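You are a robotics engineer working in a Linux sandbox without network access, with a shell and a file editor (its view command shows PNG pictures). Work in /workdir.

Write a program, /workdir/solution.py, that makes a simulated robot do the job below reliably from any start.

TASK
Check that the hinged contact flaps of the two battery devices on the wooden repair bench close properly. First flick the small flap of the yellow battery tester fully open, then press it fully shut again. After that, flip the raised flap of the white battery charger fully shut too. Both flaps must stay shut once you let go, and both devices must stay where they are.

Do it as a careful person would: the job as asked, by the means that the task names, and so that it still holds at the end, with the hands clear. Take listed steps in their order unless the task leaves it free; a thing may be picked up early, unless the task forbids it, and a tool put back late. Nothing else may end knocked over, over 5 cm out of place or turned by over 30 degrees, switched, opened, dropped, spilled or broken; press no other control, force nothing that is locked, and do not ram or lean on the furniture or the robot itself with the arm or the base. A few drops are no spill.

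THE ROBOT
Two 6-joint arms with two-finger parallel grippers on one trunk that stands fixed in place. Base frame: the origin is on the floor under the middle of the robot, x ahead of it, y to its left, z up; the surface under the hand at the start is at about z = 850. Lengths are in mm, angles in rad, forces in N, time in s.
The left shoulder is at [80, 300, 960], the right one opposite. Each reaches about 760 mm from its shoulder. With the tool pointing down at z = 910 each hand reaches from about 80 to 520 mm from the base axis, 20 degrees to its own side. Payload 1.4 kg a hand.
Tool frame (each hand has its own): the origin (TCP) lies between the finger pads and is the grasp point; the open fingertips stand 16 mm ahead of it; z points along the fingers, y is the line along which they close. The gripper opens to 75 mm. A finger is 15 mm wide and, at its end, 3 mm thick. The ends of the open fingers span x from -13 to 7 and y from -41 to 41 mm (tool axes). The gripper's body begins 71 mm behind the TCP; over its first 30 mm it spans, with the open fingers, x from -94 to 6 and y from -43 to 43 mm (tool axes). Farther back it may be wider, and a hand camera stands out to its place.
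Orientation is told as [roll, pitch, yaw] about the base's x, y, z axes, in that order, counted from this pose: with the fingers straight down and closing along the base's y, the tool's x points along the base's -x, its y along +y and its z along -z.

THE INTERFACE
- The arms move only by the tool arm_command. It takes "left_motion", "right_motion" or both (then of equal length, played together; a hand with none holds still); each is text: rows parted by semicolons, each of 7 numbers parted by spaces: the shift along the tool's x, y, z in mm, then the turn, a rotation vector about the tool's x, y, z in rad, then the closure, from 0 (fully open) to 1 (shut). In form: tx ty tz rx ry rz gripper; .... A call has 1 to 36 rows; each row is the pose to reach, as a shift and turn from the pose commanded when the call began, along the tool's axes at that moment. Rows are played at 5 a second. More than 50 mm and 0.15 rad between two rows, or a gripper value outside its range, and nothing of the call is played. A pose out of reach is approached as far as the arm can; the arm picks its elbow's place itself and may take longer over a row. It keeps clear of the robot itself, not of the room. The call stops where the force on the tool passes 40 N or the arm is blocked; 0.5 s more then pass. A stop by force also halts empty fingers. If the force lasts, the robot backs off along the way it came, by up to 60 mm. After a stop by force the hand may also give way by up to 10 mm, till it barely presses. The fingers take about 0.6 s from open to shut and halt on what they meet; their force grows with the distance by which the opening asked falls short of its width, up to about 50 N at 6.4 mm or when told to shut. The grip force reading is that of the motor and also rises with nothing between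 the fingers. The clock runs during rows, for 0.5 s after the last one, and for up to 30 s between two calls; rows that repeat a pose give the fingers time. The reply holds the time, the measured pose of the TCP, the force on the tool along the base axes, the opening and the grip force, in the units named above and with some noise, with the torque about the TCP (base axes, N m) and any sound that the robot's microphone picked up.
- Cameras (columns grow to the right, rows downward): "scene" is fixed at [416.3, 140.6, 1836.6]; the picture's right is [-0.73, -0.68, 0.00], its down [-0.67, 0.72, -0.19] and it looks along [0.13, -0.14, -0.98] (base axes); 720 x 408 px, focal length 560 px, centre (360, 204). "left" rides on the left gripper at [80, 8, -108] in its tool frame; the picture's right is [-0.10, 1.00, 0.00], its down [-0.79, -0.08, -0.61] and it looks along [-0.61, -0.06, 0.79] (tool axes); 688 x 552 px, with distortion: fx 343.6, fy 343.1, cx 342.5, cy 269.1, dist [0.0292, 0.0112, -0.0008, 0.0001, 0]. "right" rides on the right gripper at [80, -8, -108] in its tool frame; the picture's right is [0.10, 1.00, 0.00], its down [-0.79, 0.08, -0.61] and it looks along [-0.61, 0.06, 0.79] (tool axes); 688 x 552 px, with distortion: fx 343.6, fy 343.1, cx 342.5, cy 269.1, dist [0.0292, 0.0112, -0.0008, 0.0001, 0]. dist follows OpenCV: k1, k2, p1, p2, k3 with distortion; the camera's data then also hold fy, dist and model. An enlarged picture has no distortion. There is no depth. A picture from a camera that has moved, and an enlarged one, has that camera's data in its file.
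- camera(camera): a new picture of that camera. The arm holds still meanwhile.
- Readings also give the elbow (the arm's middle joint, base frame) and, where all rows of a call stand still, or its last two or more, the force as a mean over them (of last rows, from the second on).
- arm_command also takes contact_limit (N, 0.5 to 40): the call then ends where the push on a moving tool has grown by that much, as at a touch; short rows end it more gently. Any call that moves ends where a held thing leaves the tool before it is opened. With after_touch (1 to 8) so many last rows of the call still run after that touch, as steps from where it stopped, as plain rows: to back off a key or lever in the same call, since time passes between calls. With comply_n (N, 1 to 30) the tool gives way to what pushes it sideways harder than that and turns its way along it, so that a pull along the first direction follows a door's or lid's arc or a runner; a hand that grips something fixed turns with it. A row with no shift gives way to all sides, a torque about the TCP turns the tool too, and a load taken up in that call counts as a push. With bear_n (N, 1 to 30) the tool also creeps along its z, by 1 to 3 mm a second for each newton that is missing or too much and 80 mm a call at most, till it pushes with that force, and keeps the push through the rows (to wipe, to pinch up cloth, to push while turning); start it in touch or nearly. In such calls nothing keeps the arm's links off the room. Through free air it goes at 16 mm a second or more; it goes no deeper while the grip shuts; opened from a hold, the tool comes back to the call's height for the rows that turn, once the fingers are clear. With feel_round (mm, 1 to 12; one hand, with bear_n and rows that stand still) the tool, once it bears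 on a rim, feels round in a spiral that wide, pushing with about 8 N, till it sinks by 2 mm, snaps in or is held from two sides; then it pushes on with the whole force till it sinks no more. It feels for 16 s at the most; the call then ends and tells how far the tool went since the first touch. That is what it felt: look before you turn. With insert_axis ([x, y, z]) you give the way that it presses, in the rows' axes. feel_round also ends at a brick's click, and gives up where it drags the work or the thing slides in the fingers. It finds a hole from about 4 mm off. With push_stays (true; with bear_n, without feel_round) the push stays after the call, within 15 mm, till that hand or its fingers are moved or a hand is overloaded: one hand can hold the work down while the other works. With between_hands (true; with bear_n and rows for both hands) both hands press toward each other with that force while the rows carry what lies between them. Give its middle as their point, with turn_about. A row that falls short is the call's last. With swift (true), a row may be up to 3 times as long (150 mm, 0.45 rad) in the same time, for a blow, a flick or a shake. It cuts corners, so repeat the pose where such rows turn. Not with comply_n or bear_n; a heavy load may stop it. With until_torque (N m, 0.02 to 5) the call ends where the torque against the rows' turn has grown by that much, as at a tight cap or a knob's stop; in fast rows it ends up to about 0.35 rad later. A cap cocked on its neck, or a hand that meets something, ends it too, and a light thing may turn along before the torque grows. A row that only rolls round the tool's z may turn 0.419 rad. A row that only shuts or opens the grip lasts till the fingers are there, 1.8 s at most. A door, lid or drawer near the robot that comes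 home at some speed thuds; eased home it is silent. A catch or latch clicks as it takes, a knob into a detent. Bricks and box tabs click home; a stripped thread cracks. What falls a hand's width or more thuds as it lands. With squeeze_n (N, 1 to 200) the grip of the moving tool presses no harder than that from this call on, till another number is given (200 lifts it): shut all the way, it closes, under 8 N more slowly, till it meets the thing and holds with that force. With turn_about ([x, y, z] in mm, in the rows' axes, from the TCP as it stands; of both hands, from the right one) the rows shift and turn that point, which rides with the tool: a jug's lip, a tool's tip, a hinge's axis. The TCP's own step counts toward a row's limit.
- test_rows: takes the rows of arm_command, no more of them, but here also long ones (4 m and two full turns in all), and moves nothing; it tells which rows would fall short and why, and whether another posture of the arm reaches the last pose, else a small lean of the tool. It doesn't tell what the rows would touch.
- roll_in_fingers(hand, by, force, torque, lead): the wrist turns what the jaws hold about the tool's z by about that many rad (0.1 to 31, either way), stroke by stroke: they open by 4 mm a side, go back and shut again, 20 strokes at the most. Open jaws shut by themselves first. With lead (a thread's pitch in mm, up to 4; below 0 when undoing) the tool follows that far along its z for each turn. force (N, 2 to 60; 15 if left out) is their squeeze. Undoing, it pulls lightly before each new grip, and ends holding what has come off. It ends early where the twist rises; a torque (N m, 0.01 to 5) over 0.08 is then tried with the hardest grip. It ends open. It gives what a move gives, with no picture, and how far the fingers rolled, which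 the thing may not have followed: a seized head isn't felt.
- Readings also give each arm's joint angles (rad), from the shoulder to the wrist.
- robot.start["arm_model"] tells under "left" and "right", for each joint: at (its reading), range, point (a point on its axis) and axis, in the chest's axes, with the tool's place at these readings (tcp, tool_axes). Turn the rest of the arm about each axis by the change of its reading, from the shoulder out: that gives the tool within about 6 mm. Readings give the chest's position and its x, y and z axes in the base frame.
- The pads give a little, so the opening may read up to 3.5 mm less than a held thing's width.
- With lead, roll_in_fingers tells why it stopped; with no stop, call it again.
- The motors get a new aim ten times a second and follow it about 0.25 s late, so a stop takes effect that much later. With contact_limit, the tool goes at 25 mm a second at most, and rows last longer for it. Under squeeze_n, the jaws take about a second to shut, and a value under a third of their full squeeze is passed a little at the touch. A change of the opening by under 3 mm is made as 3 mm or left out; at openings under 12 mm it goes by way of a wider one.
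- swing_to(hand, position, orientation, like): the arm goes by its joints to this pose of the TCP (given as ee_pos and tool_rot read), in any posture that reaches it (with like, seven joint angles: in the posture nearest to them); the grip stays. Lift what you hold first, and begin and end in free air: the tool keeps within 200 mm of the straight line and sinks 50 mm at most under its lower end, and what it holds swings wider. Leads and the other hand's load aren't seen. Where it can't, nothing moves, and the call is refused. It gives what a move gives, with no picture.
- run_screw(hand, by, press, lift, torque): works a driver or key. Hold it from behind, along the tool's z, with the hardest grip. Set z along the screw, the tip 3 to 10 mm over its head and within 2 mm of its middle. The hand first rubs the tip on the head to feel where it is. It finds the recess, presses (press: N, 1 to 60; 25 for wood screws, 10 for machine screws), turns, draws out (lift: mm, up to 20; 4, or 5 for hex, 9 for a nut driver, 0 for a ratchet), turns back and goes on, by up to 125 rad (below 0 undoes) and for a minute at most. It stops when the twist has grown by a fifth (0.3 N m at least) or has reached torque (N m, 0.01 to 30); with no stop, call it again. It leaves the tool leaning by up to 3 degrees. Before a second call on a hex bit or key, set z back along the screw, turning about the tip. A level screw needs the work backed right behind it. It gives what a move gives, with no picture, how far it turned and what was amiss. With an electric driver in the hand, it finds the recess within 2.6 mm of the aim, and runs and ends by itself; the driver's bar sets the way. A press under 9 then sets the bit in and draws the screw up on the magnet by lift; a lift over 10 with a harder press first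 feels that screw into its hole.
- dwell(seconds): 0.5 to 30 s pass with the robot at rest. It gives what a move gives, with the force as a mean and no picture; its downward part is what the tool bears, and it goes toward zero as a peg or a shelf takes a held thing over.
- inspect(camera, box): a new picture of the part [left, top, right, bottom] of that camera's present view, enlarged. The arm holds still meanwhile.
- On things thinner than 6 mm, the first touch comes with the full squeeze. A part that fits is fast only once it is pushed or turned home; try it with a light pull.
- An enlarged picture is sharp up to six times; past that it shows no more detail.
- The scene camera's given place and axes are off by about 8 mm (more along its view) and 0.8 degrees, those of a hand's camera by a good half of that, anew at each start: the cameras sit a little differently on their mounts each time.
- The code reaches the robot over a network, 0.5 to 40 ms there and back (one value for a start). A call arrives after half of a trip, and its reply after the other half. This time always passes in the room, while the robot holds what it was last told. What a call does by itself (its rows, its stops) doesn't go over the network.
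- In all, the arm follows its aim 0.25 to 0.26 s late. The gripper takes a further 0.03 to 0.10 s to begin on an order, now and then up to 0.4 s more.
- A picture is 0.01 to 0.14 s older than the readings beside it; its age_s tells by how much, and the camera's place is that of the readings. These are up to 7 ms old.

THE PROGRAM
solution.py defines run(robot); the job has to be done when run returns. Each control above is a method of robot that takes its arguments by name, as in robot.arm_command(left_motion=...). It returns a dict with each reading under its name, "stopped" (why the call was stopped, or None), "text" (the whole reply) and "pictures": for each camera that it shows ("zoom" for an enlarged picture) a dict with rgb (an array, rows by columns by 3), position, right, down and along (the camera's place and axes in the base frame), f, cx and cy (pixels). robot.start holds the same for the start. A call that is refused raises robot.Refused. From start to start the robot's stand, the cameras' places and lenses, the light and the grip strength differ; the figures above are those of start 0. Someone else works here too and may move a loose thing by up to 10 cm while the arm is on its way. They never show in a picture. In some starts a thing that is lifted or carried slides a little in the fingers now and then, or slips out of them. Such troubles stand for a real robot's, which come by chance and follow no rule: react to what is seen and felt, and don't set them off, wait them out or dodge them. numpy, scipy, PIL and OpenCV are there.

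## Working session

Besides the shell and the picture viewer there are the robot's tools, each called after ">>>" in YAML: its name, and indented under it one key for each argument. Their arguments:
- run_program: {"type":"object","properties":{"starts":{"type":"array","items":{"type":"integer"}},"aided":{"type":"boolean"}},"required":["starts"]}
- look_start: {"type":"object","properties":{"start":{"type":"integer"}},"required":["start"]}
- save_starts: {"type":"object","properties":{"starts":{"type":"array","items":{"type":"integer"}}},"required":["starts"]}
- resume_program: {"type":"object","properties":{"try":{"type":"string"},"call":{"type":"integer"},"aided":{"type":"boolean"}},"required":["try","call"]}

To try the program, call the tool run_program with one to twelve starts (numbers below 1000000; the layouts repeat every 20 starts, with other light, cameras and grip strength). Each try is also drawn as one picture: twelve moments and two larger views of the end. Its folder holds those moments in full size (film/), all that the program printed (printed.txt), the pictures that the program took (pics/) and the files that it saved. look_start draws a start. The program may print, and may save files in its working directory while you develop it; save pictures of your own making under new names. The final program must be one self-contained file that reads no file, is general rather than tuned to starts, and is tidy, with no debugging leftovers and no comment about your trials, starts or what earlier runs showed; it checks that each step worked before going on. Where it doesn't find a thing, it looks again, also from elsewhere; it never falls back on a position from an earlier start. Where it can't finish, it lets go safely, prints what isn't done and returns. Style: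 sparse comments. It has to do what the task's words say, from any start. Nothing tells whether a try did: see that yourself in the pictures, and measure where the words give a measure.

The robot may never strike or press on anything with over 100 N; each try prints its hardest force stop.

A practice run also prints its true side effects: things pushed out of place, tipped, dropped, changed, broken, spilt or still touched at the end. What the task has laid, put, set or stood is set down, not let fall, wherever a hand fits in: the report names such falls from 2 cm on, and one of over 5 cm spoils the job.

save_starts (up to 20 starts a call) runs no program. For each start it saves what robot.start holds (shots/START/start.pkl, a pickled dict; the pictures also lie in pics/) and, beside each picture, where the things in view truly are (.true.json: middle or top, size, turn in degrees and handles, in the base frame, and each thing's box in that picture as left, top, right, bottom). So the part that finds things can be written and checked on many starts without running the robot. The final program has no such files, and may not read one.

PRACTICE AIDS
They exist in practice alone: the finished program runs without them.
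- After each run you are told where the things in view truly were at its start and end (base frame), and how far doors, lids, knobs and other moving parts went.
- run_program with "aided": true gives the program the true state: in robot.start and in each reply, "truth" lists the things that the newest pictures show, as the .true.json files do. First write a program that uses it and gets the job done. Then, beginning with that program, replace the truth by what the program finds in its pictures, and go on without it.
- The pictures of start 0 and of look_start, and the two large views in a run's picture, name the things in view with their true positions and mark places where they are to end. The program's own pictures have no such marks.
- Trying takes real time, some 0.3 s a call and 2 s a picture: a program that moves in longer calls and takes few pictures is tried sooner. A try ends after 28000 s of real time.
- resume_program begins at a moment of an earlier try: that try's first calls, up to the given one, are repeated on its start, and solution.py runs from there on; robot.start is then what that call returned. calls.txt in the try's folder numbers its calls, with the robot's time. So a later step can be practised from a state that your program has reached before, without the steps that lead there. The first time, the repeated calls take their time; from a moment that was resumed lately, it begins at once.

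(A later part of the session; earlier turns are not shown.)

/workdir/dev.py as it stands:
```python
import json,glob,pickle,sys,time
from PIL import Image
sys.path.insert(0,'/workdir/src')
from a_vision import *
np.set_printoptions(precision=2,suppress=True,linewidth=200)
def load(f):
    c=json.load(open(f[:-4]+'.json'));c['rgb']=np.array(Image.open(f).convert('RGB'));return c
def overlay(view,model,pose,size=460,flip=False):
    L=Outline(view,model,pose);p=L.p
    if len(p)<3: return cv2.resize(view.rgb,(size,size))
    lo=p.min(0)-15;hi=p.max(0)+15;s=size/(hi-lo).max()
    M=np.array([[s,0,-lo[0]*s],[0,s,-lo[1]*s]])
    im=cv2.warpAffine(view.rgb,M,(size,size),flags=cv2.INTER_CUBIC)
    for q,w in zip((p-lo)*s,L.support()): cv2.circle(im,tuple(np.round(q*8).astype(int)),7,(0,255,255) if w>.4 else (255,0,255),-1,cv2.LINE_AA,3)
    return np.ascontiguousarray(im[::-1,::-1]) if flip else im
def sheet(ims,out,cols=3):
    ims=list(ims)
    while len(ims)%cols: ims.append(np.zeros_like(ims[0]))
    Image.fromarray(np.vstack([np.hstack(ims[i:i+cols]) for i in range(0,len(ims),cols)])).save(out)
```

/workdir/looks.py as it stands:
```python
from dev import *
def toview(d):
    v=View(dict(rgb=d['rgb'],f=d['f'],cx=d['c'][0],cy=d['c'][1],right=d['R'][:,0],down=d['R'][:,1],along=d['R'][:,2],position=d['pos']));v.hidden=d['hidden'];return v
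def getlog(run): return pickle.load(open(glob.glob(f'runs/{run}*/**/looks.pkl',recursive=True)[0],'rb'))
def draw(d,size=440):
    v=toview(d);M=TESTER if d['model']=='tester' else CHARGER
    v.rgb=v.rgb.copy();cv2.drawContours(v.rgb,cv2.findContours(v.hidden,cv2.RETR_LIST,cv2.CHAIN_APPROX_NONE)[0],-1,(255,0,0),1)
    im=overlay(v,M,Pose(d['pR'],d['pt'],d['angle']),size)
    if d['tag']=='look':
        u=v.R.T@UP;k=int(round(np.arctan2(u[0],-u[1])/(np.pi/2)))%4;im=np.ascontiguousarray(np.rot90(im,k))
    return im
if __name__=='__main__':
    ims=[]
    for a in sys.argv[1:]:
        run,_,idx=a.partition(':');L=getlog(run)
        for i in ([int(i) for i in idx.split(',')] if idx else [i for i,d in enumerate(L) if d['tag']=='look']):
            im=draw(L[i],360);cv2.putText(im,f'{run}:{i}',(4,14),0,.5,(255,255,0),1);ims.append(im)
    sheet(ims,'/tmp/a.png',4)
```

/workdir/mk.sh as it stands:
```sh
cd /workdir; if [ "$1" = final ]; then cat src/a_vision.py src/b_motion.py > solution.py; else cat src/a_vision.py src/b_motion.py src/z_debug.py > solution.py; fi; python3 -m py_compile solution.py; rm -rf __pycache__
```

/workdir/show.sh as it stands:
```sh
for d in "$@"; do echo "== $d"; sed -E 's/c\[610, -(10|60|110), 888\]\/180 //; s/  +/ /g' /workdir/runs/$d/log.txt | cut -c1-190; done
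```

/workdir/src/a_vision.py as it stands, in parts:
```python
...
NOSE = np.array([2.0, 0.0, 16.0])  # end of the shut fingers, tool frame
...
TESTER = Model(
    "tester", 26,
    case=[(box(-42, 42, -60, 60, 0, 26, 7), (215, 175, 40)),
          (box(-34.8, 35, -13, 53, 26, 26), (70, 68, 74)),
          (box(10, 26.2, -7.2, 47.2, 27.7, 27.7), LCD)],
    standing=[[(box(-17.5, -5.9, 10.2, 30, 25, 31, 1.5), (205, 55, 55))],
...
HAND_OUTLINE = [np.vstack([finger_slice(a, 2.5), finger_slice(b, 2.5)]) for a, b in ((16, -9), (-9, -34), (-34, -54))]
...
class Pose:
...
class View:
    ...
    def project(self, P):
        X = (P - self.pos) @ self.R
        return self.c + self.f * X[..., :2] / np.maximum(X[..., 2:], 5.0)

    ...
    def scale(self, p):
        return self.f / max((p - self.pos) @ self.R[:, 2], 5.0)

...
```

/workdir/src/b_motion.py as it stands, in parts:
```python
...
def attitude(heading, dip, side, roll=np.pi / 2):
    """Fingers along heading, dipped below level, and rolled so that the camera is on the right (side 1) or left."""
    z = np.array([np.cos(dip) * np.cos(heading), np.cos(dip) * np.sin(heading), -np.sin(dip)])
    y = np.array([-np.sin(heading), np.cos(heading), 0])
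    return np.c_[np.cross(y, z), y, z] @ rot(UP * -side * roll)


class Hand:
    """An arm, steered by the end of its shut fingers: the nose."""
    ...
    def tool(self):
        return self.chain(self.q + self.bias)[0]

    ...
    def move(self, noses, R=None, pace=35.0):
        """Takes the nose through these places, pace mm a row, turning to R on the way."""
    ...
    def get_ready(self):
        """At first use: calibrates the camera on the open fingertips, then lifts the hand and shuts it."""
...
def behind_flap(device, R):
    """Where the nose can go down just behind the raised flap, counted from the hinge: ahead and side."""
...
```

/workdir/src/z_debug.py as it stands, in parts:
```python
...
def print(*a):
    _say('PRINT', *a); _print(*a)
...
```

```bash
cd /workdir && sh show.sh 013_start9 | sed -n '/LOOK 8/,/LOOK 15/p'; sh show.sh 013_start12 | sed -n '/LOOK 7/,/LOOK 12/p'; python3 looks.py 013_start9:10,11,12,13 013_start12:8,9,10,11
```

```text
LOOK 8 tester q=0.95 True place [605.7 196.1 849.8] -0.5 change [-0.2 -2.7 0.4] bias [ 0. -0.3 0.3 1.5 0. 1.5] angle 115.8 char=115.0 t[611, 200, 889]/-90 test=115.0
 t=33.0 l rel [-10.3 -1.9 68.5] miss [ 0.3 -0.5 0.5] lead [ 3 13 -6 3 4 6] F [-7.0, 0.6, -0.6] char=115.0 t[611, 200, 889]/-90 test=115.0 
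TRACK 9 tester q=0.96 tries 1 pts 247 change [0.3 2. 0.7] rel [-10. 0.1 67.8]
 t=34.9 l rel [-49. -3.6 60.7] miss [0.1 1.2 0.7] lead [ -2 16 -18 19 -6 -4] F [-9.6, -0.8, -0.5] char=115.0 t[611, 200, 889]/-90 test=115.0 
TRACK 10 tester q=0.95 tries 1 pts 230 change [ 2.4 1.7 -0.9] rel [-46.7 -1.9 61.5]
 t=36.9 l rel [-47.6 -3. 19.6] miss [-1.4 0.6 -5.4] lead [ -3 12 4 -11 -3 -3] F [-3.5, 0.0, 1.7] char=115.0 t[611, 200, 889]/-90 test=115.0 
TRACK 11 tester q=0.90 tries 1 pts 363 change [-1.5 1.5 1.9] rel [-49.1 -1.5 17.7]
 t=38.4 l rel [-48.3 -2.5 18.1] miss [-0.7 0.1 -6.9] lead [ -4 -19 2 -7 -2 4] F [6.5, 0.2, -1.8] char=115.0 t[611, 200, 889]/-90 test=115.0 
TRACK 12 tester q=0.90 tries 1 pts 387 change [-0.1 -0.1 1.2] rel [-48.4 -2.6 16.9]
 t=40.2 l rel [-48.6 -3.6 23.7] miss [-0.4 1.2 -1.3] lead [ -2 -19 -13 7 -5 -5] F [-0.8, -0.7, -2.6] char=115.0 t[611, 200, 889]/-90 test=115.0 
TRACK 13 tester q=0.79 tries 27 pts 312 change [-3.3 1.4 2.3] rel [-51.9 -2.3 21.4]
 t=44.7 l rel [27.4 -2.3 22. ] miss [-0.4 -0.1 -0. ] lead [ -4 -18 8 -8 -7 -5] F [5.1, 0.1, -0.5] char=115.0 t[611, 200, 889]/-90 test=-3.0 heard: thud 
TRACK 14 tester q=0.95 tries 1 pts 617 change [ 3.4 -2.2 -4.2] rel [30.8 -4.5 26.2]
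 t=47.3 l rel [27.3 -1.5 3. ] miss [ 0.7 -0.9 7. ] lead [ 3 20 8 13 10 -3] F [-1.4, 0.6, 1.8] char=115.0 t[611, 200, 889]/-90 test=-3.0 
 t=49.9 l rel [ 72.6 -70.8 75.9] miss [-1.7 0.4 -4.1] lead [ -2 -15 0 17 -4 -9] F [2.5, 0.9, -0.7] char=115.0 t[611, 200, 889]/-90 test=-3.0 
 t=51.0 l rel [ 71.5 -69.6 78.7] miss [-0.5 -0.9 -1.3] lead [ 2 -15 -9 2 1 -6] F [0.2, 0.0, -2.6] char=115.0 t[611, 200, 889]/-90 test=-3.0 
LOOK 15 tester q=0.95 True place [605.9 196.5 849.8] -0.5 change [-0.9 -3.7 -1.1] bias [ 0. -0.3 0.3 1.5 -0. 1.6] angle -2.8 char=115.0 t[611, 200, 889]/-90 test=-3.0
LOOK 7 tester q=0.96 True place [609. 195.6 850.1] -0.6 change [-0.2 -2.5 0.1] bias [ 0. 0.5 0.1 -0.5 -0.7 0.3] angle 116.1 char=115.0 t[611, 200, 889]/-90 test=115.0
 t=31.4 l rel [-11.3 -3. 68.9] miss [1.3 0.6 0.9] lead [ 4 12 -5 8 8 9] F [0.8, 0.8, -0.2] char=115.0 t[611, 200, 889]/-90 test=115.0 
TRACK 8 tester q=0.96 tries 1 pts 243 change [-0.4 -0.8 1.7] rel [-11.7 -3.8 67.2]
 t=33.2 l rel [-49.5 -2.8 60.8] miss [0.5 0.4 0.8] lead [ 5 12 -5 3 6 9] F [-8.9, 0.8, -1.1] char=115.0 t[611, 200, 889]/-90 test=115.0 
TRACK 9 tester q=0.96 tries 1 pts 209 change [ 0.7 -0.6 -0.9] rel [-48.8 -3.4 61.7]
 t=35.3 l rel [-47.6 0.2 21.1] miss [-1.5 -2.6 -3.9] lead [ 1 8 7 -6 1 3] F [-7.3, -0.1, 1.3] char=115.0 t[611, 200, 889]/-90 test=115.0 
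TRACK 10 tester q=0.91 tries 12 pts 315 change [-1.4 0.7 0.5] rel [-48.9 1. 20.5]
 t=39.1 l rel [27.7 -2.9 17.3] miss [-0.7 0.5 -4.7] lead [ -3 -20 9 -12 -5 -9] F [4.7, -0.4, -0.5] char=115.0 t[611, 200, 889]/-90 test=-3.0 heard: thud 
TRACK 11 tester q=0.97 tries 1 pts 621 change [1.3 2.5 0.5] rel [29. -0.5 16.7]
 t=41.4 l rel [27.8 -1.1 2.9] miss [ 0.2 -1.3 6.9] lead [-6 24 6 4 -4 -5] F [-0.4, 0.6, 3.2] char=115.0 t[611, 200, 889]/-90 test=-3.0 
 t=44.0 l rel [ 71.3 -72.1 78.6] miss [-0.3 1.7 -1.4] lead [ -3 -12 9 4 -9 2] F [5.2, 0.7, -1.0] char=115.0 t[611, 200, 889]/-90 test=-3.0 
 t=45.1 l rel [ 70.4 -69.5 80.8] miss [ 0.5 -0.9 0.8] lead [ 2 1 -11 -5 -12 3] F [-1.2, 0.1, -1.5] char=115.0 t[611, 200, 889]/-90 test=-3.0 
LOOK 12 tester q=0.96 True place [609.1 195.2 850.1] -0.6 change [-0.1 -2.2 -1.3] bias [ 0. 0.5 0.2 -0.5 -0.6 0.3] angle -2.8 char=115.0 t[611, 200, 889]/-90 test=-3.0
```

View /tmp/a.png

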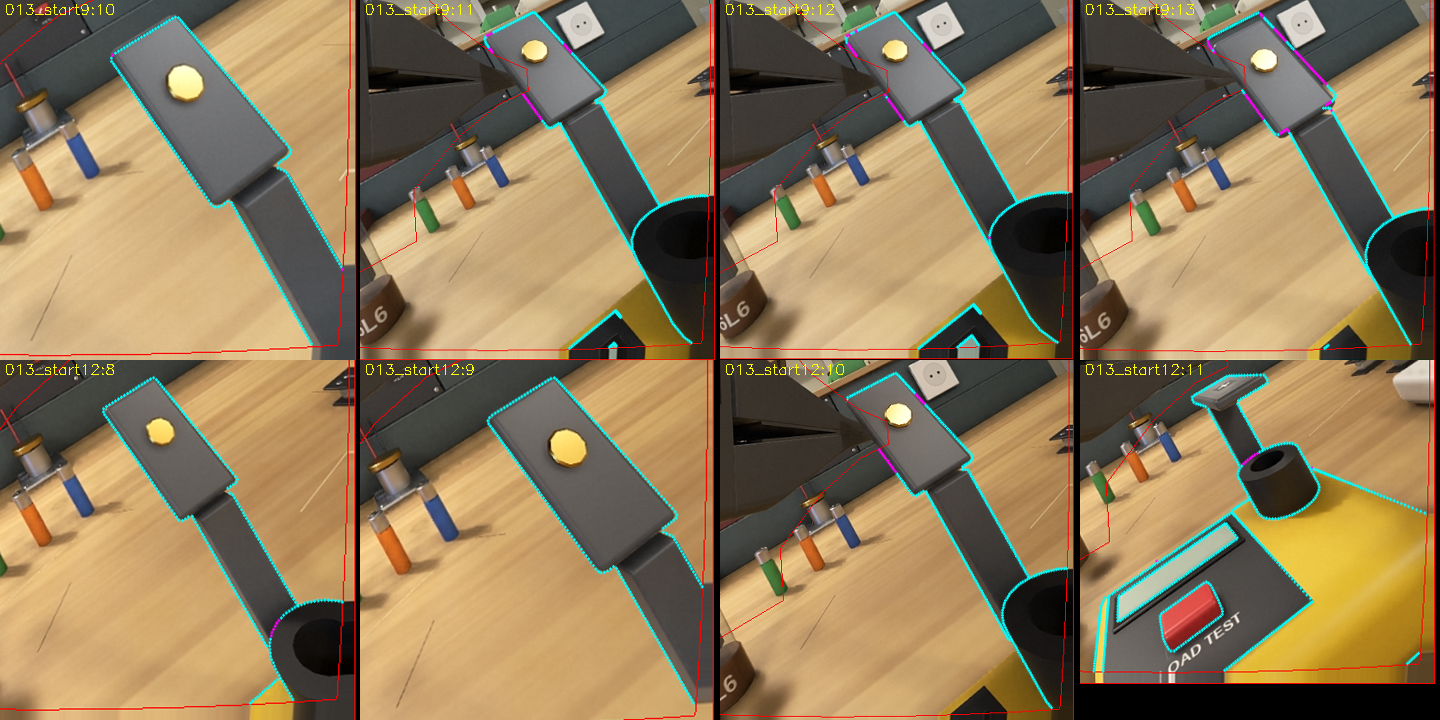

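```bash
cd /workdir && cat src/a_vision.py src/b_motion.py > solution.py && cat >> solution.py <<'E'

import pickle
def run(robot):
    left, right = Hand(robot, "left"), Hand(robot, "right")
    left.get_ready(); right.get_ready()
    out=[]
    right.move([np.array([430,-90,1060.])], attitude(np.radians(55), 0.0, -1, 0))
    for roll in (0, 45, 90):
        left.move([np.array([540,60,1090.])], attitude(np.radians(-45), 0.0, 1, np.radians(roll)))
        v = View(robot.camera(camera="scene")["pictures"]["scene"])
        c = v.project(left.tool(np.array([-30,0,-70.])))
        z = robot.inspect(camera="scene", box=[int(c[0]-100), int(c[1]-100), int(c[0]+100), int(c[1]+100)])["pictures"]["zoom"]
        r = robot.camera(camera="right")["pictures"]["right"]
        out.append((roll, z, r, left.tool.R, left.tool.t))
    pickle.dump(out, open("shape.pkl","wb"))
E
```

```text
(no output)
```

>>> run_program:
  starts: [0]
  aided: true

```text
start 0: the program ran to its end; ended at 21 s after 17 calls; force stops 0; side effects: none; picture: runs/014_start0/film.png
truly, at the start (base frame, mm): battery tester contact flap middle [632.0, 164.0, 930.0], turned to -3.0 degrees (shut 0.0, open 115.0); charger contact flap middle [609.0, -71.0, 946.0], turned to 115.0 degrees (shut 0.0, open 115.0); battery charger plug middle [532.0, -180.0, 871.0], turned 89.0 degrees; battery tester test button middle [598.0, 220.0, 878.0], slid to -0.0 (shut 0.0, open 3.0); battery tester middle [611.0, 200.0, 889.0], turned -90.0 degrees; battery charger cord middle [619.0, -148.0, 862.0]; amplifier valve middle [695.0, 305.0, 893.0], turned -90.0 degrees; hand tools drawer middle [537.0, -68.0, 731.0], slid to 0.0 (shut 0.0, open 300.0); pickup winder reset button middle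 [718.0, -320.0, 904.0], slid to -0.0 (shut 0.0, open 3.0); red test lead middle [699.0, 445.0, 853.0]; charger charge button middle [565.0, 8.0, 875.0], slid to -0.0 (shut 0.0, open 3.0); components drawer middle [537.0, 575.0, 731.0], slid to 0.0 (shut 0.0, open 300.0); battery charger middle [610.0, -10.0, 888.0], turned 180.0 degrees; amplifier valve middle [780.0, 305.0, 893.0], turned -90.0 degrees; winder faceplate middle [775.0, -205.0, 941.0], turned to 0.0 degrees (shut 0.0, open 360.0); pickup bobbin middle [696.0, -45.0, 858.0], turned -94.0 degrees
truly, at the end (base frame, mm): battery tester contact flap middle [632.0, 164.0, 930.0], turned to -3.0 degrees (shut 0.0, open 115.0); charger contact flap middle [609.0, -71.0, 946.0], turned to 115.0 degrees (shut 0.0, open 115.0); battery charger plug middle [532.0, -180.0, 871.0], turned 89.0 degrees; charger charge button middle [565.0, 8.0, 875.0], slid to -0.0 (shut 0.0, open 3.0); battery charger middle [610.0, -10.0, 888.0], turned 180.0 degrees; battery tester test button middle [598.0, 220.0, 878.0], slid to -0.0 (shut 0.0, open 3.0); battery tester middle [611.0, 200.0, 889.0], turned -90.0 degrees; battery charger cord middle [619.0, -148.0, 862.0]; pickup bobbin middle [696.0, -45.0, 858.0], turned -94.0 degrees; pickup bobbin middle [745.0, -45.0, 858.0], turned -89.0 degrees; hand tools drawer middle [537.0, -68.0, 731.0], slid to 0.0 (shut 0.0, open 300.0); amplifier valve middle [695.0, 305.0, 893.0], turned -90.0 degrees; pickup bobbin middle [795.0, -45.0, 858.0], turned -83.0 degrees; winder faceplate middle [775.0, -205.0, 941.0], turned to 0.0 degrees (shut 0.0, open 360.0); amplifier valve middle [780.0, 305.0, 893.0], turned -90.0 degrees; pickup winder reset button middle [718.0, -320.0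, 904.0], slid to -0.0 (shut 0.0, open 3.0)
truly, parts that move: battery tester contact flap turns from 0 (shut) to 115 (open) degrees: -3 at the start, -3 to -3 on the way, -3 at the end; charger contact flap turns from 0 (shut) to 115 (open) degrees: 115 at the start, 115 to 115 on the way, 115 at the end; battery tester test button slides from 0 (shut) to 3 (open) mm: -0 at the start, -0 to -0 on the way, -0 at the end; hand tools drawer slides from 0 (shut) to 300 (open) mm: 0 at the start, 0 to 0 on the way, 0 at the end; pickup winder reset button slides from 0 (shut) to 3 (open) mm: -0 at the start, -0 to -0 on the way, -0 at the end; charger charge button slides from 0 (shut) to 3 (open) mm: -0 at the start, -0 to -0 on the way, -0 at the end; components drawer slides from 0 (shut) to 300 (open) mm: 0 at the start, 0 to 0 on the way, 0 at the end; winder faceplate turns from 0 (shut) to 360 (open) degrees: 0 at the start, 0 to 0 on the way, 0 at the end
```

```bash
cd /workdir && sh mk.sh && cat > t10.py <<'E'
from dev import *
out=pickle.load(open('runs/014_start0/shape.pkl','rb'))
ims=[]
for roll,z,r,R,t in out:
    v=View(z); im=v.rgb.copy(); T=Pose(R,t)
    im=np.clip(im*1.6,0,255).astype(np.uint8)
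    for P in HAND_OUTLINE:
        uv=cv2.convexHull(v.project(T(P)).astype(np.float32)); cv2.polylines(im,[np.round(uv).astype(np.int32)],True,(255,0,0),1)
    print(im.shape, v.scale(t))
    ims.append(cv2.resize(im,(480,480)))
for roll,z,r,R,t in out:
    v=View(r); im=np.clip(v.rgb*1.6,0,255).astype(np.uint8); T=Pose(R,t)
    for P in HAND_OUTLINE:
        uv=cv2.convexHull(v.project(T(P)).astype(np.float32)); cv2.polylines(im,[np.round(uv).astype(np.int32)],True,(255,0,0),1)
    ims.append(cv2.resize(im[:,68:620],(480,480)))
sheet(ims,'/tmp/a.png',3)
E
python3 t10.py
```

```text
(408, 720, 3) 1.5137202555416778
(408, 720, 3) 1.515818392885933
(408, 720, 3) 1.5047177646298902
```

View /tmp/a.png

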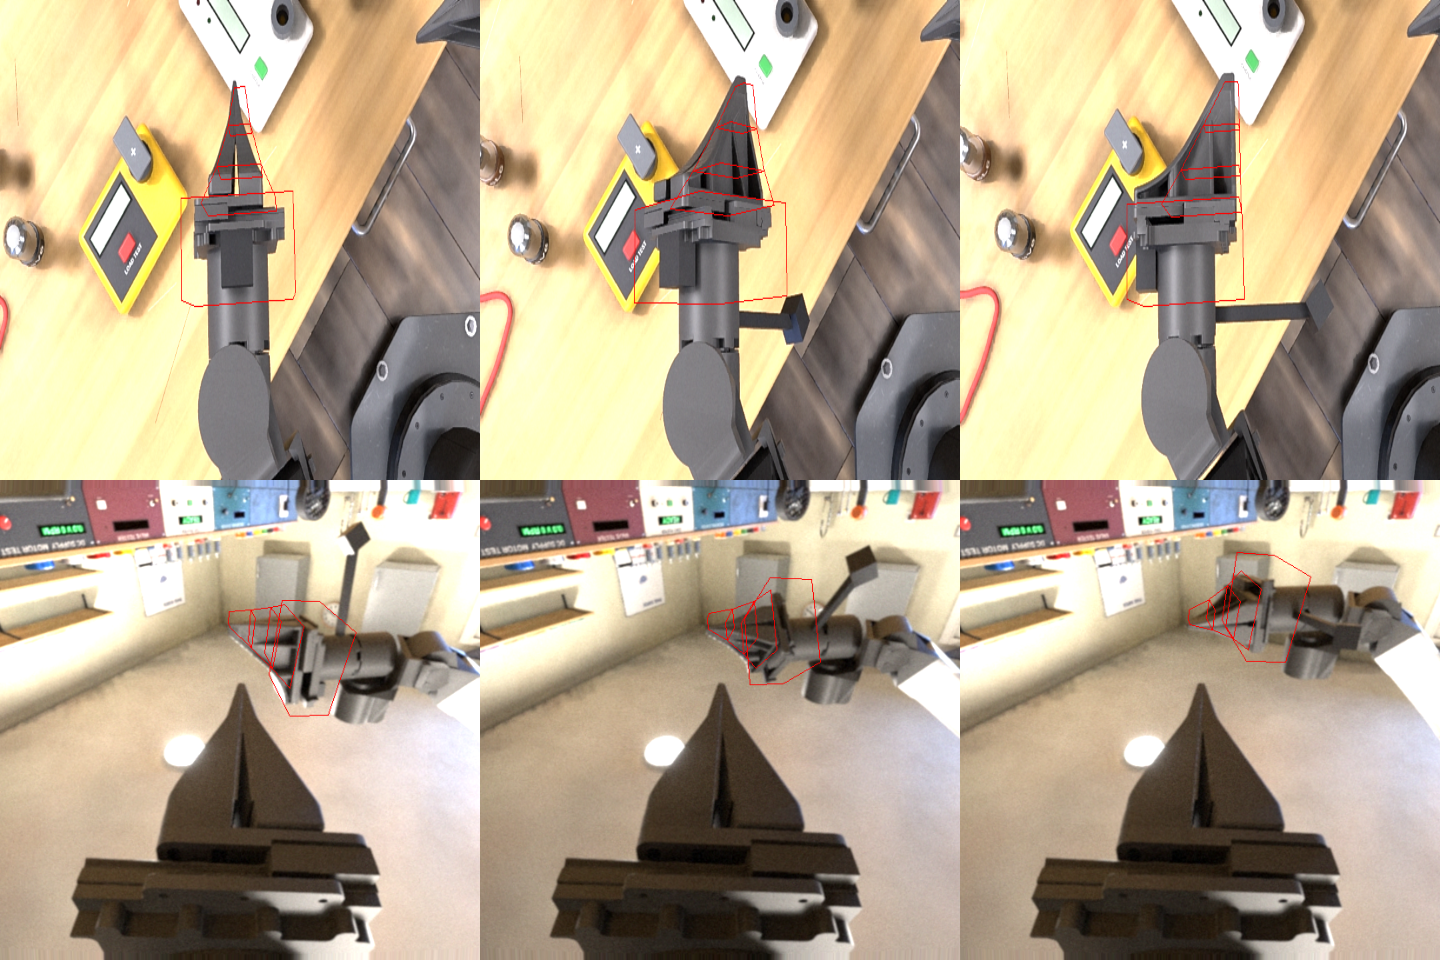

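```bash
cd /workdir && cat > t11.py <<'E'
from dev import *
g=np.stack(np.meshgrid(np.linspace(-92,6,25),np.linspace(-43,43,22),np.linspace(-88,-57,9)),-1).reshape(-1,3)
box2=np.stack(np.meshgrid(np.linspace(-94,-72,5),np.linspace(-15,15,7),np.linspace(-115,-85,7)),-1).reshape(-1,3)
G=np.vstack([g,box2])-NOSE
def clear(R,rel):
    nose=np.array([652-rel[0],164-rel[1],931+rel[2]])
    P=G@R.T+nose
    r=np.hypot(P[:,0]-695,P[:,1]-305)-16; h=P[:,2]-937
    dv=np.where((r>0)&(h>0),np.hypot(r,h),np.maximum(r,h)).min()
    o=np.abs(P-[610,200,865])-[42,60,16]
    dt=np.linalg.norm(np.maximum(o,0),axis=1).min()
    o=np.linalg.norm(np.maximum(np.abs(P-[656,164,930])-[22,12,42],0),axis=1).min()
    return dv,dt,o
class D: pass
d=D(); d.model=TESTER; d.place=Pose(np.eye(3),[610,200,850])
for roll in (60,70,80,90):
  for dip in (15,20):
    row=[]
    for slant in (25,30,35,40,45):
        R=attitude(-np.radians(slant),np.radians(dip),1,np.radians(roll))
        a,s=behind_flap(d,R)
        row.append('%d: a=%d v %.0f/%.0f t %.0f f %.0f'%(slant,a,clear(R,(a,s,24))[0],clear(R,(a-5,s-4,17))[0],min(clear(R,(x,s,z))[1] for x,z in [(a,17),(-20,17),(0,17),(28,17),(28,2)]),clear(R,(a,s,24))[2]))
    print(roll,dip,' | '.join(row))
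E
python3 t11.py
```

```text
Traceback (most recent call last):
  File "/workdir/t11.py", line 20, in <module>
    R=attitude(-np.radians(slant),np.radians(dip),1,np.radians(roll))
      ^^^^^^^^
NameError: name 'attitude' is not defined
```

```bash
cd /workdir && head -12 dev.py && sed -i '1a exec(open("src/b_motion.py").read())' t11.py && python3 t11.py
```

```text
import json,glob,pickle,sys,time
from PIL import Image
sys.path.insert(0,'/workdir/src')
from a_vision import *
np.set_printoptions(precision=2,suppress=True,linewidth=200)
def load(f):
    c=json.load(open(f[:-4]+'.json'));c['rgb']=np.array(Image.open(f).convert('RGB'));return c
def overlay(view,model,pose,size=460,flip=False):
    L=Outline(view,model,pose);p=L.p
    if len(p)<3: return cv2.resize(view.rgb,(size,size))
    lo=p.min(0)-15;hi=p.max(0)+15;s=size/(hi-lo).max()
    M=np.array([[s,0,-lo[0]*s],[0,s,-lo[1]*s]])
60 15 25: a=-69 v 39/31 t 34 f 14 | 30: a=-64 v 38/29 t 33 f 19 | 35: a=-59 v 36/28 t 33 f 24 | 40: a=-55 v 35/26 t 33 f 28 | 45: a=-51 v 33/24 t 33 f 33
60 20 25: a=-66 v 45/37 t 42 f 17 | 30: a=-61 v 43/35 t 41 f 22 | 35: a=-56 v 42/34 t 40 f 26 | 40: a=-53 v 41/32 t 40 f 30 | 45: a=-50 v 39/31 t 40 f 34
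70 15 25: a=-68 v 26/18 t 33 f 16 | 30: a=-62 v 25/18 t 32 f 21 | 35: a=-56 v 25/17 t 31 f 26 | 40: a=-52 v 24/16 t 31 f 30 | 45: a=-49 v 24/15 t 31 f 35
70 20 25: a=-65 v 33/24 t 40 f 17 | 30: a=-59 v 32/23 t 39 f 22 | 35: a=-55 v 31/23 t 38 f 27 | 40: a=-51 v 31/23 t 38 f 31 | 45: a=-48 v 30/22 t 38 f 35
80 15 25: a=-67 v 12/4 t 33 f 16 | 30: a=-60 v 11/3 t 32 f 22 | 35: a=-54 v 11/3 t 31 f 27 | 40: a=-50 v 11/4 t 30 f 32 | 45: a=-47 v 11/4 t 29 f 36
80 20 25: a=-66 v 18/11 t 40 f 17 | 30: a=-59 v 18/10 t 39 f 23 | 35: a=-54 v 17/10 t 38 f 28 | 40: a=-49 v 17/10 t 37 f 32 | 45: a=-46 v 18/11 t 37 f 36
90 15 25: a=-67 v 5/-0 t 29 f 17 | 30: a=-59 v 2/-4 t 29 f 22 | 35: a=-53 v -2/-8 t 29 f 28 | 40: a=-49 v -4/-10 t 29 f 33 | 45: a=-45 v -3/-9 t 29 f 37
90 20 25: a=-67 v 6/-0 t 37 f 17 | 30: a=-58 v 4/-3 t 37 f 22 | 35: a=-53 v 3/-4 t 37 f 28 | 40: a=-49 v 3/-4 t 37 f 32 | 45: a=-45 v 3/-3 t 37 f 37
```

>>> run_program:
  starts: [14,15,16,17,18,19]
  aided: true

```text
start 14: the program ran to its end; ended at 85 s after 58 calls; force stops 0; side effects: none; picture: runs/015_start14/film.png
truly, at the start (base frame, mm): battery tester contact flap middle [632.0, 64.0, 930.0], turned to -3.0 degrees (shut 0.0, open 115.0); charger contact flap middle [609.0, -171.0, 946.0], turned to 115.0 degrees (shut 0.0, open 115.0); battery charger plug middle [532.0, -280.0, 871.0], turned 89.0 degrees; battery charger cord middle [619.0, -248.0, 862.0]; hand tools drawer middle [537.0, -168.0, 731.0], slid to 0.0 (shut 0.0, open 300.0); charger charge button middle [565.0, -92.0, 875.0], slid to -0.0 (shut 0.0, open 3.0); components drawer middle [537.0, 475.0, 731.0], slid to 0.0 (shut 0.0, open 300.0); battery tester test button middle [598.0, 120.0, 878.0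], slid to -0.0 (shut 0.0, open 3.0); battery charger middle [610.0, -110.0, 888.0], turned 180.0 degrees; battery tester middle [611.0, 100.0, 889.0], turned -90.0 degrees; amplifier valve middle [695.0, 205.0, 893.0], turned -90.0 degrees; pickup bobbin middle [696.0, -145.0, 858.0], turned -94.0 degrees; pickup winder reset button middle [718.0, -420.0, 904.0], slid to -0.0 (shut 0.0, open 3.0); pickup bobbin middle [745.0, -145.0, 858.0], turned -89.0 degrees; winder faceplate middle [775.0, -305.0, 941.0], turned to 0.0 degrees (shut 0.0, open 360.0); amplifier valve middle [780.0, 205.0, 893.0], turned -90.0 degrees
truly, at the end (base frame, mm): battery tester contact flap middle [632.0, 64.0, 930.0], turned to -3.0 degrees (shut 0.0, open 115.0); charger contact flap middle [609.0, -142.0, 927.0], turned to -3.0 degrees (shut 0.0, open 115.0); battery charger plug middle [532.0, -280.0, 871.0], turned 89.0 degrees; battery charger cord middle [619.0, -248.0, 862.0]; charger charge button middle [565.0, -92.0, 875.0], slid to -0.0 (shut 0.0, open 3.0); battery tester test button middle [598.0, 120.0, 878.0], slid to -0.0 (shut 0.0, open 3.0); battery charger middle [610.0, -110.0, 888.0], turned 180.0 degrees; battery tester middle [611.0, 100.0, 889.0], turned -90.0 degrees; amplifier valve middle [695.0, 205.0, 893.0], turned -90.0 degrees; hand tools drawer middle [537.0, -168.0, 731.0], slid to 0.0 (shut 0.0, open 300.0); red test lead middle [699.0, 345.0, 853.0]; pickup winder reset button middle [718.0, -420.0, 904.0], slid to -0.0 (shut 0.0, open 3.0); pickup bobbin middle [696.0, -145.0, 858.0], turned -94.0 degrees; winder faceplate middle [775.0, -305.0, 941.0], turned to 0.0 degrees (shut 0.0, open 360.0); winder crank middle [775.0, -449.0, 969.0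], turned to 0.0 degrees (shut 0.0, open 360.0); pickup bobbin middle [745.0, -145.0, 858.0], turned -89.0 degrees
truly, parts that move: battery tester contact flap turns from 0 (shut) to 115 (open) degrees: -3 at the start, -3 to 115 on the way, -3 at the end; charger contact flap turns from 0 (shut) to 115 (open) degrees: 115 at the start, -3 to 115 on the way, -3 at the end; hand tools drawer slides from 0 (shut) to 300 (open) mm: 0 at the start, 0 to 0 on the way, 0 at the end; charger charge button slides from 0 (shut) to 3 (open) mm: -0 at the start, -0 to -0 on the way, -0 at the end; components drawer slides from 0 (shut) to 300 (open) mm: 0 at the start, 0 to 0 on the way, 0 at the end; battery tester test button slides from 0 (shut) to 3 (open) mm: -0 at the start, -0 to -0 on the way, -0 at the end; pickup winder reset button slides from 0 (shut) to 3 (open) mm: -0 at the start, -0 to -0 on the way, -0 at the end; winder faceplate turns from 0 (shut) to 360 (open) degrees: 0 at the start, 0 to 0 on the way, 0 at the end
done: open the tester's flap
done: press the tester's flap shut
done: shut the charger's flap

start 15: the program ran to its end; ended at 82 s after 54 calls; force stops 0; side effects: none; picture: runs/015_start15/film.png
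truly, at the start (base frame, mm): battery tester contact flap middle [632.0, 114.0, 930.0], turned to -3.0 degrees (shut 0.0, open 115.0); charger contact flap middle [609.0, -121.0, 946.0], turned to 115.0 degrees (shut 0.0, open 115.0); battery charger plug middle [532.0, -230.0, 871.0], turned 89.0 degrees; battery tester test button middle [598.0, 170.0, 878.0], slid to -0.0 (shut 0.0, open 3.0); battery charger cord middle [619.0, -198.0, 862.0]; battery tester middle [611.0, 150.0, 889.0], turned -90.0 degrees; hand tools drawer middle [537.0, -118.0, 731.0], slid to 0.0 (shut 0.0, open 300.0); amplifier valve middle [695.0, 255.0, 893.0], turned -90.0 degrees; components drawer middle [537.0, 525.0, 731.0], slid to 0.0 (shut 0.0, open 300.0); charger charge button middle [565.0, -42.0, 875.0], slid to -0.0 (shut 0.0, open 3.0); red test lead middle [699.0, 395.0, 853.0]; battery charger middle [610.0, -60.0, 888.0], turned 180.0 degrees; pickup bobbin middle [696.0, -95.0, 858.0], turned -94.0 degrees; winder faceplate middle [775.0, -255.0, 941.0], turned to 0.0 degrees (shut 0.0, open 360.0); amplifier valve middle [780.0, 255.0, 893.0], turned -90.0 degrees; winder crank middle [775.0, -399.0, 969.0], turned to 0.0 degrees (shut 0.0, open 360.0)
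truly, at the end (base frame, mm): battery tester contact flap middle [632.0, 113.0, 930.0], turned to -3.0 degrees (shut 0.0, open 115.0); charger contact flap middle [609.0, -92.0, 927.0], turned to -3.0 degrees (shut 0.0, open 115.0); battery charger plug middle [532.0, -230.0, 871.0], turned 89.0 degrees; battery tester test button middle [598.0, 169.0, 878.0], slid to -0.0 (shut 0.0, open 3.0); battery charger cord middle [619.0, -198.0, 862.0]; battery tester middle [611.0, 149.0, 889.0], turned -90.0 degrees; amplifier valve middle [695.0, 255.0, 893.0], turned -90.0 degrees; pickup winder reset button middle [718.0, -370.0, 904.0], slid to -0.0 (shut 0.0, open 3.0); charger charge button middle [565.0, -42.0, 875.0], slid to -0.0 (shut 0.0, open 3.0); battery charger middle [610.0, -60.0, 888.0], turned 180.0 degrees; red test lead middle [699.0, 395.0, 853.0]; hand tools drawer middle [537.0, -118.0, 731.0], slid to 0.0 (shut 0.0, open 300.0); winder faceplate middle [775.0, -255.0, 941.0], turned to 0.0 degrees (shut 0.0, open 360.0); winder crank middle [775.0, -399.0, 969.0], turned to 0.0 degrees (shut 0.0, open 360.0); components drawer middle [537.0, 525.0, 731.0], slid to 0.0 (shut 0.0, open 300.0); pickup bobbin middle [696.0, -95.0, 858.0], turned -94.0 degrees
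truly, parts that move: battery tester contact flap turns from 0 (shut) to 115 (open) degrees: -3 at the start, -3 to 115 on the way, -3 at the end; charger contact flap turns from 0 (shut) to 115 (open) degrees: 115 at the start, -3 to 115 on the way, -3 at the end; battery tester test button slides from 0 (shut) to 3 (open) mm: -0 at the start, -0 to -0 on the way, -0 at the end; hand tools drawer slides from 0 (shut) to 300 (open) mm: 0 at the start, 0 to 0 on the way, 0 at the end; components drawer slides from 0 (shut) to 300 (open) mm: 0 at the start, 0 to 0 on the way, 0 at the end; charger charge button slides from 0 (shut) to 3 (open) mm: -0 at the start, -0 to -0 on the way, -0 at the end; winder faceplate turns from 0 (shut) to 360 (open) degrees: 0 at the start, 0 to 0 on the way, 0 at the end; winder crank turns from 0 (shut) to 360 (open) degrees: 0 at the start, 0 to 0 on the way, 0 at the end
done: open the tester's flap
done: press the tester's flap shut
done: shut the charger's flap

start 16: the program ran to its end; ended at 81 s after 54 calls; force stops 0; side effects: none; picture: runs/015_start16/film.png
truly, at the start (base frame, mm): battery tester contact flap middle [632.0, 64.0, 930.0], turned to -3.0 degrees (shut 0.0, open 115.0); charger contact flap middle [609.0, -171.0, 946.0], turned to 115.0 degrees (shut 0.0, open 115.0); battery charger plug middle [532.0, -280.0, 871.0], turned 89.0 degrees; battery charger cord middle [619.0, -248.0, 862.0]; hand tools drawer middle [537.0, -168.0, 731.0], slid to 0.0 (shut 0.0, open 300.0); charger charge button middle [565.0, -92.0, 875.0], slid to -0.0 (shut 0.0, open 3.0); battery tester test button middle [598.0, 120.0, 878.0], slid to -0.0 (shut 0.0, open 3.0); components drawer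 middle [537.0, 475.0, 731.0], slid to 0.0 (shut 0.0, open 300.0); battery charger middle [610.0, -110.0, 888.0], turned 180.0 degrees; battery tester middle [611.0, 100.0, 889.0], turned -90.0 degrees; red test lead middle [699.0, 345.0, 853.0]; amplifier valve middle [695.0, 205.0, 893.0], turned -90.0 degrees; pickup bobbin middle [696.0, -145.0, 858.0], turned -94.0 degrees; pickup winder reset button middle [718.0, -420.0, 904.0], slid to -0.0 (shut 0.0, open 3.0); pickup bobbin middle [745.0, -145.0, 858.0], turned -89.0 degrees; winder faceplate middle [775.0, -305.0, 941.0], turned to 0.0 degrees (shut 0.0, open 360.0)
truly, at the end (base frame, mm): battery tester contact flap middle [632.0, 63.0, 930.0], turned to -3.0 degrees (shut 0.0, open 115.0); charger contact flap middle [609.0, -142.0, 927.0], turned to -3.0 degrees (shut 0.0, open 115.0); battery charger plug middle [532.0, -280.0, 871.0], turned 89.0 degrees; battery charger cord middle [619.0, -248.0, 862.0]; charger charge button middle [565.0, -92.0, 875.0], slid to -0.0 (shut 0.0, open 3.0); battery tester test button middle [598.0, 119.0, 878.0], slid to -0.0 (shut 0.0, open 3.0); battery charger middle [610.0, -110.0, 888.0], turned 180.0 degrees; battery tester middle [611.0, 99.0, 889.0], turned -90.0 degrees; amplifier valve middle [695.0, 205.0, 893.0], turned -90.0 degrees; hand tools drawer middle [537.0, -168.0, 731.0], slid to 0.0 (shut 0.0, open 300.0); red test lead middle [699.0, 345.0, 853.0]; pickup winder reset button middle [718.0, -420.0, 904.0], slid to -0.0 (shut 0.0, open 3.0); pickup bobbin middle [696.0, -145.0, 858.0], turned -94.0 degrees; components drawer middle [537.0, 475.0, 731.0], slid to 0.0 (shut 0.0, open 300.0); winder faceplate middle [775.0, -305.0, 941.0],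 turned to 0.0 degrees (shut 0.0, open 360.0); winder crank middle [775.0, -449.0, 969.0], turned to 0.0 degrees (shut 0.0, open 360.0)
truly, parts that move: battery tester contact flap turns from 0 (shut) to 115 (open) degrees: -3 at the start, -3 to 115 on the way, -3 at the end; charger contact flap turns from 0 (shut) to 115 (open) degrees: 115 at the start, -3 to 115 on the way, -3 at the end; hand tools drawer slides from 0 (shut) to 300 (open) mm: 0 at the start, 0 to 0 on the way, 0 at the end; charger charge button slides from 0 (shut) to 3 (open) mm: -0 at the start, -0 to -0 on the way, -0 at the end; battery tester test button slides from 0 (shut) to 3 (open) mm: -0 at the start, -0 to -0 on the way, -0 at the end; components drawer slides from 0 (shut) to 300 (open) mm: 0 at the start, 0 to 0 on the way, 0 at the end; pickup winder reset button slides from 0 (shut) to 3 (open) mm: -0 at the start, -0 to -0 on the way, -0 at the end; winder faceplate turns from 0 (shut) to 360 (open) degrees: 0 at the start, 0 to 0 on the way, 0 at the end
done: open the tester's flap
done: press the tester's flap shut
done: shut the charger's flap

start 17: the program ran to its end; ended at 84 s after 56 calls; force stops 0; side effects: none; picture: runs/015_start17/film.png
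truly, at the start (base frame, mm): battery tester contact flap middle [632.0, 114.0, 930.0], turned to -3.0 degrees (shut 0.0, open 115.0); charger contact flap middle [609.0, -121.0, 946.0], turned to 115.0 degrees (shut 0.0, open 115.0); battery charger plug middle [532.0, -230.0, 871.0], turned 89.0 degrees; battery tester test button middle [598.0, 170.0, 878.0], slid to -0.0 (shut 0.0, open 3.0); battery charger cord middle [619.0, -198.0, 862.0]; battery tester middle [611.0, 150.0, 889.0], turned -90.0 degrees; hand tools drawer middle [537.0, -118.0, 731.0], slid to 0.0 (shut 0.0, open 300.0); amplifier valve middle [695.0, 255.0, 893.0], turned -90.0 degrees; charger charge button middle [565.0, -42.0, 875.0], slid to -0.0 (shut 0.0, open 3.0); components drawer middle [537.0, 525.0, 731.0], slid to 0.0 (shut 0.0, open 300.0); red test lead middle [699.0, 395.0, 853.0]; battery charger middle [610.0, -60.0, 888.0], turned 180.0 degrees; pickup winder reset button middle [718.0, -370.0, 904.0], slid to -0.0 (shut 0.0, open 3.0); pickup bobbin middle [696.0, -95.0, 858.0], turned -94.0 degrees; winder faceplate middle [775.0, -255.0, 941.0], turned to 0.0 degrees (shut 0.0, open 360.0); amplifier valve middle [780.0, 255.0, 893.0], turned -90.0 degrees
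truly, at the end (base frame, mm): battery tester contact flap middle [632.0, 113.0, 930.0], turned to -3.0 degrees (shut 0.0, open 115.0); charger contact flap middle [609.0, -92.0, 927.0], turned to -3.0 degrees (shut 0.0, open 115.0); battery charger plug middle [532.0, -230.0, 871.0], turned 89.0 degrees; battery charger cord middle [619.0, -198.0, 862.0]; battery tester test button middle [598.0, 169.0, 878.0], slid to -0.0 (shut 0.0, open 3.0); battery tester middle [611.0, 149.0, 889.0], turned -90.0 degrees; charger charge button middle [565.0, -42.0, 875.0], slid to -0.0 (shut 0.0, open 3.0); amplifier valve middle [695.0, 255.0, 893.0], turned -90.0 degrees; pickup winder reset button middle [718.0, -370.0, 904.0], slid to -0.0 (shut 0.0, open 3.0); battery charger middle [610.0, -60.0, 888.0], turned 180.0 degrees; hand tools drawer middle [537.0, -118.0, 731.0], slid to 0.0 (shut 0.0, open 300.0); red test lead middle [699.0, 395.0, 853.0]; winder faceplate middle [775.0, -255.0, 941.0], turned to 0.0 degrees (shut 0.0, open 360.0); winder crank middle [775.0, -399.0, 969.0], turned to 0.0 degrees (shut 0.0, open 360.0); pickup bobbin middle [696.0, -95.0, 858.0], turned -94.0 degrees; components drawer middle [537.0, 525.0, 731.0], slid to 0.0 (shut 0.0, open 300.0)
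truly, parts that move: battery tester contact flap turns from 0 (shut) to 115 (open) degrees: -3 at the start, -3 to 115 on the way, -3 at the end; charger contact flap turns from 0 (shut) to 115 (open) degrees: 115 at the start, -3 to 115 on the way, -3 at the end; battery tester test button slides from 0 (shut) to 3 (open) mm: -0 at the start, -0 to -0 on the way, -0 at the end; hand tools drawer slides from 0 (shut) to 300 (open) mm: 0 at the start, 0 to 0 on the way, 0 at the end; charger charge button slides from 0 (shut) to 3 (open) mm: -0 at the start, -0 to -0 on the way, -0 at the end; components drawer slides from 0 (shut) to 300 (open) mm: 0 at the start, 0 to 0 on the way, 0 at the end; pickup winder reset button slides from 0 (shut) to 3 (open) mm: -0 at the start, -0 to -0 on the way, -0 at the end; winder faceplate turns from 0 (shut) to 360 (open) degrees: 0 at the start, 0 to 0 on the way, 0 at the end
done: open the tester's flap
done: press the tester's flap shut
done: shut the charger's flap

start 18: the program ran to its end; ended at 80 s after 54 calls; force stops 0; side effects: none; picture: runs/015_start18/film.png
truly, at the start (base frame, mm): battery tester contact flap middle [632.0, 64.0, 930.0], turned to -3.0 degrees (shut 0.0, open 115.0); charger contact flap middle [609.0, -171.0, 946.0], turned to 115.0 degrees (shut 0.0, open 115.0); battery charger plug middle [532.0, -280.0, 871.0], turned 89.0 degrees; battery charger cord middle [619.0, -248.0, 862.0]; hand tools drawer middle [537.0, -168.0, 731.0], slid to 0.0 (shut 0.0, open 300.0); charger charge button middle [565.0, -92.0, 875.0], slid to -0.0 (shut 0.0, open 3.0); battery tester test button middle [598.0, 120.0, 878.0], slid to -0.0 (shut 0.0, open 3.0); components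 drawer middle [537.0, 475.0, 731.0], slid to 0.0 (shut 0.0, open 300.0); battery charger middle [610.0, -110.0, 888.0], turned 180.0 degrees; battery tester middle [611.0, 100.0, 889.0], turned -90.0 degrees; red test lead middle [699.0, 345.0, 853.0]; amplifier valve middle [695.0, 205.0, 893.0], turned -90.0 degrees; pickup bobbin middle [696.0, -145.0, 858.0], turned -94.0 degrees; pickup winder reset button middle [718.0, -420.0, 904.0], slid to -0.0 (shut 0.0, open 3.0); pickup bobbin middle [745.0, -145.0, 858.0], turned -89.0 degrees; winder faceplate middle [775.0, -305.0, 941.0], turned to 0.0 degrees (shut 0.0, open 360.0)
truly, at the end (base frame, mm): battery tester contact flap middle [632.0, 63.0, 930.0], turned to -3.0 degrees (shut 0.0, open 115.0); charger contact flap middle [609.0, -142.0, 927.0], turned to -3.0 degrees (shut 0.0, open 115.0); battery charger plug middle [532.0, -280.0, 871.0], turned 89.0 degrees; battery charger cord middle [619.0, -248.0, 862.0]; battery tester test button middle [598.0, 119.0, 878.0], slid to -0.0 (shut 0.0, open 3.0); charger charge button middle [565.0, -92.0, 875.0], slid to -0.0 (shut 0.0, open 3.0); battery tester middle [611.0, 99.0, 889.0], turned -90.0 degrees; battery charger middle [610.0, -110.0, 888.0], turned 180.0 degrees; amplifier valve middle [695.0, 205.0, 893.0], turned -90.0 degrees; red test lead middle [699.0, 345.0, 853.0]; hand tools drawer middle [537.0, -168.0, 731.0], slid to 0.0 (shut 0.0, open 300.0); components drawer middle [537.0, 475.0, 731.0], slid to 0.0 (shut 0.0, open 300.0); pickup winder reset button middle [718.0, -420.0, 904.0], slid to -0.0 (shut 0.0, open 3.0); pickup bobbin middle [696.0, -145.0, 858.0], turned -94.0 degrees; winder faceplate middle [775.0, -305.0,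 941.0], turned to 0.0 degrees (shut 0.0, open 360.0); amplifier valve middle [780.0, 205.0, 893.0], turned -90.0 degrees
truly, parts that move: battery tester contact flap turns from 0 (shut) to 115 (open) degrees: -3 at the start, -3 to 115 on the way, -3 at the end; charger contact flap turns from 0 (shut) to 115 (open) degrees: 115 at the start, -3 to 115 on the way, -3 at the end; hand tools drawer slides from 0 (shut) to 300 (open) mm: 0 at the start, 0 to 0 on the way, 0 at the end; charger charge button slides from 0 (shut) to 3 (open) mm: -0 at the start, -0 to -0 on the way, -0 at the end; battery tester test button slides from 0 (shut) to 3 (open) mm: -0 at the start, -0 to -0 on the way, -0 at the end; components drawer slides from 0 (shut) to 300 (open) mm: 0 at the start, 0 to 0 on the way, 0 at the end; pickup winder reset button slides from 0 (shut) to 3 (open) mm: -0 at the start, -0 to -0 on the way, -0 at the end; winder faceplate turns from 0 (shut) to 360 (open) degrees: 0 at the start, 0 to 0 on the way, 0 at the end
done: open the tester's flap
done: press the tester's flap shut
done: shut the charger's flap

start 19: the program ran to its end; ended at 81 s after 56 calls; force stops 0; side effects: none; picture: runs/015_start19/film.png
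truly, at the start (base frame, mm): battery tester contact flap middle [632.0, 64.0, 930.0], turned to -3.0 degrees (shut 0.0, open 115.0); charger contact flap middle [609.0, -171.0, 946.0], turned to 115.0 degrees (shut 0.0, open 115.0); battery charger plug middle [532.0, -280.0, 871.0], turned 89.0 degrees; battery charger cord middle [619.0, -248.0, 862.0]; hand tools drawer middle [537.0, -168.0, 731.0], slid to 0.0 (shut 0.0, open 300.0); charger charge button middle [565.0, -92.0, 875.0], slid to -0.0 (shut 0.0, open 3.0); battery tester test button middle [598.0, 120.0, 878.0], slid to -0.0 (shut 0.0, open 3.0); components drawer middle [537.0, 475.0, 731.0], slid to 0.0 (shut 0.0, open 300.0); battery charger middle [610.0, -110.0, 888.0], turned 180.0 degrees; battery tester middle [611.0, 100.0, 889.0], turned -90.0 degrees; red test lead middle [699.0, 345.0, 853.0]; amplifier valve middle [695.0, 205.0, 893.0], turned -90.0 degrees; pickup bobbin middle [696.0, -145.0, 858.0], turned -94.0 degrees; pickup winder reset button middle [718.0, -420.0, 904.0], slid to -0.0 (shut 0.0, open 3.0); pickup bobbin middle [745.0, -145.0, 858.0], turned -89.0 degrees; winder faceplate middle [775.0, -305.0, 941.0], turned to 0.0 degrees (shut 0.0, open 360.0)
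truly, at the end (base frame, mm): battery tester contact flap middle [632.0, 64.0, 930.0], turned to -3.0 degrees (shut 0.0, open 115.0); charger contact flap middle [609.0, -142.0, 927.0], turned to -3.0 degrees (shut 0.0, open 115.0); battery charger plug middle [532.0, -280.0, 871.0], turned 89.0 degrees; battery charger cord middle [619.0, -248.0, 862.0]; battery tester test button middle [598.0, 120.0, 878.0], slid to -0.0 (shut 0.0, open 3.0); charger charge button middle [565.0, -92.0, 875.0], slid to -0.0 (shut 0.0, open 3.0); battery charger middle [610.0, -110.0, 888.0], turned 180.0 degrees; battery tester middle [611.0, 100.0, 889.0], turned -90.0 degrees; amplifier valve middle [695.0, 205.0, 893.0], turned -90.0 degrees; red test lead middle [699.0, 345.0, 853.0]; hand tools drawer middle [537.0, -168.0, 731.0], slid to 0.0 (shut 0.0, open 300.0); pickup winder reset button middle [718.0, -420.0, 904.0], slid to -0.0 (shut 0.0, open 3.0); components drawer middle [537.0, 475.0, 731.0], slid to 0.0 (shut 0.0, open 300.0); pickup bobbin middle [696.0, -145.0, 858.0], turned -94.0 degrees; winder faceplate middle [775.0, -305.0, 941.0], turned to 0.0 degrees (shut 0.0, open 360.0); winder crank middle [775.0, -449.0, 969.0], turned to 0.0 degrees (shut 0.0, open 360.0)
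truly, parts that move: battery tester contact flap turns from 0 (shut) to 115 (open) degrees: -3 at the start, -3 to 115 on the way, -3 at the end; charger contact flap turns from 0 (shut) to 115 (open) degrees: 115 at the start, -3 to 115 on the way, -3 at the end; hand tools drawer slides from 0 (shut) to 300 (open) mm: 0 at the start, 0 to 0 on the way, 0 at the end; charger charge button slides from 0 (shut) to 3 (open) mm: -0 at the start, -0 to -0 on the way, -0 at the end; battery tester test button slides from 0 (shut) to 3 (open) mm: -0 at the start, -0 to -0 on the way, -0 at the end; components drawer slides from 0 (shut) to 300 (open) mm: 0 at the start, 0 to 0 on the way, 0 at the end; pickup winder reset button slides from 0 (shut) to 3 (open) mm: -0 at the start, -0 to -0 on the way, -0 at the end; winder faceplate turns from 0 (shut) to 360 (open) degrees: 0 at the start, 0 to 0 on the way, 0 at the end
done: open the tester's flap
done: press the tester's flap shut
done: shut the charger's flap
```

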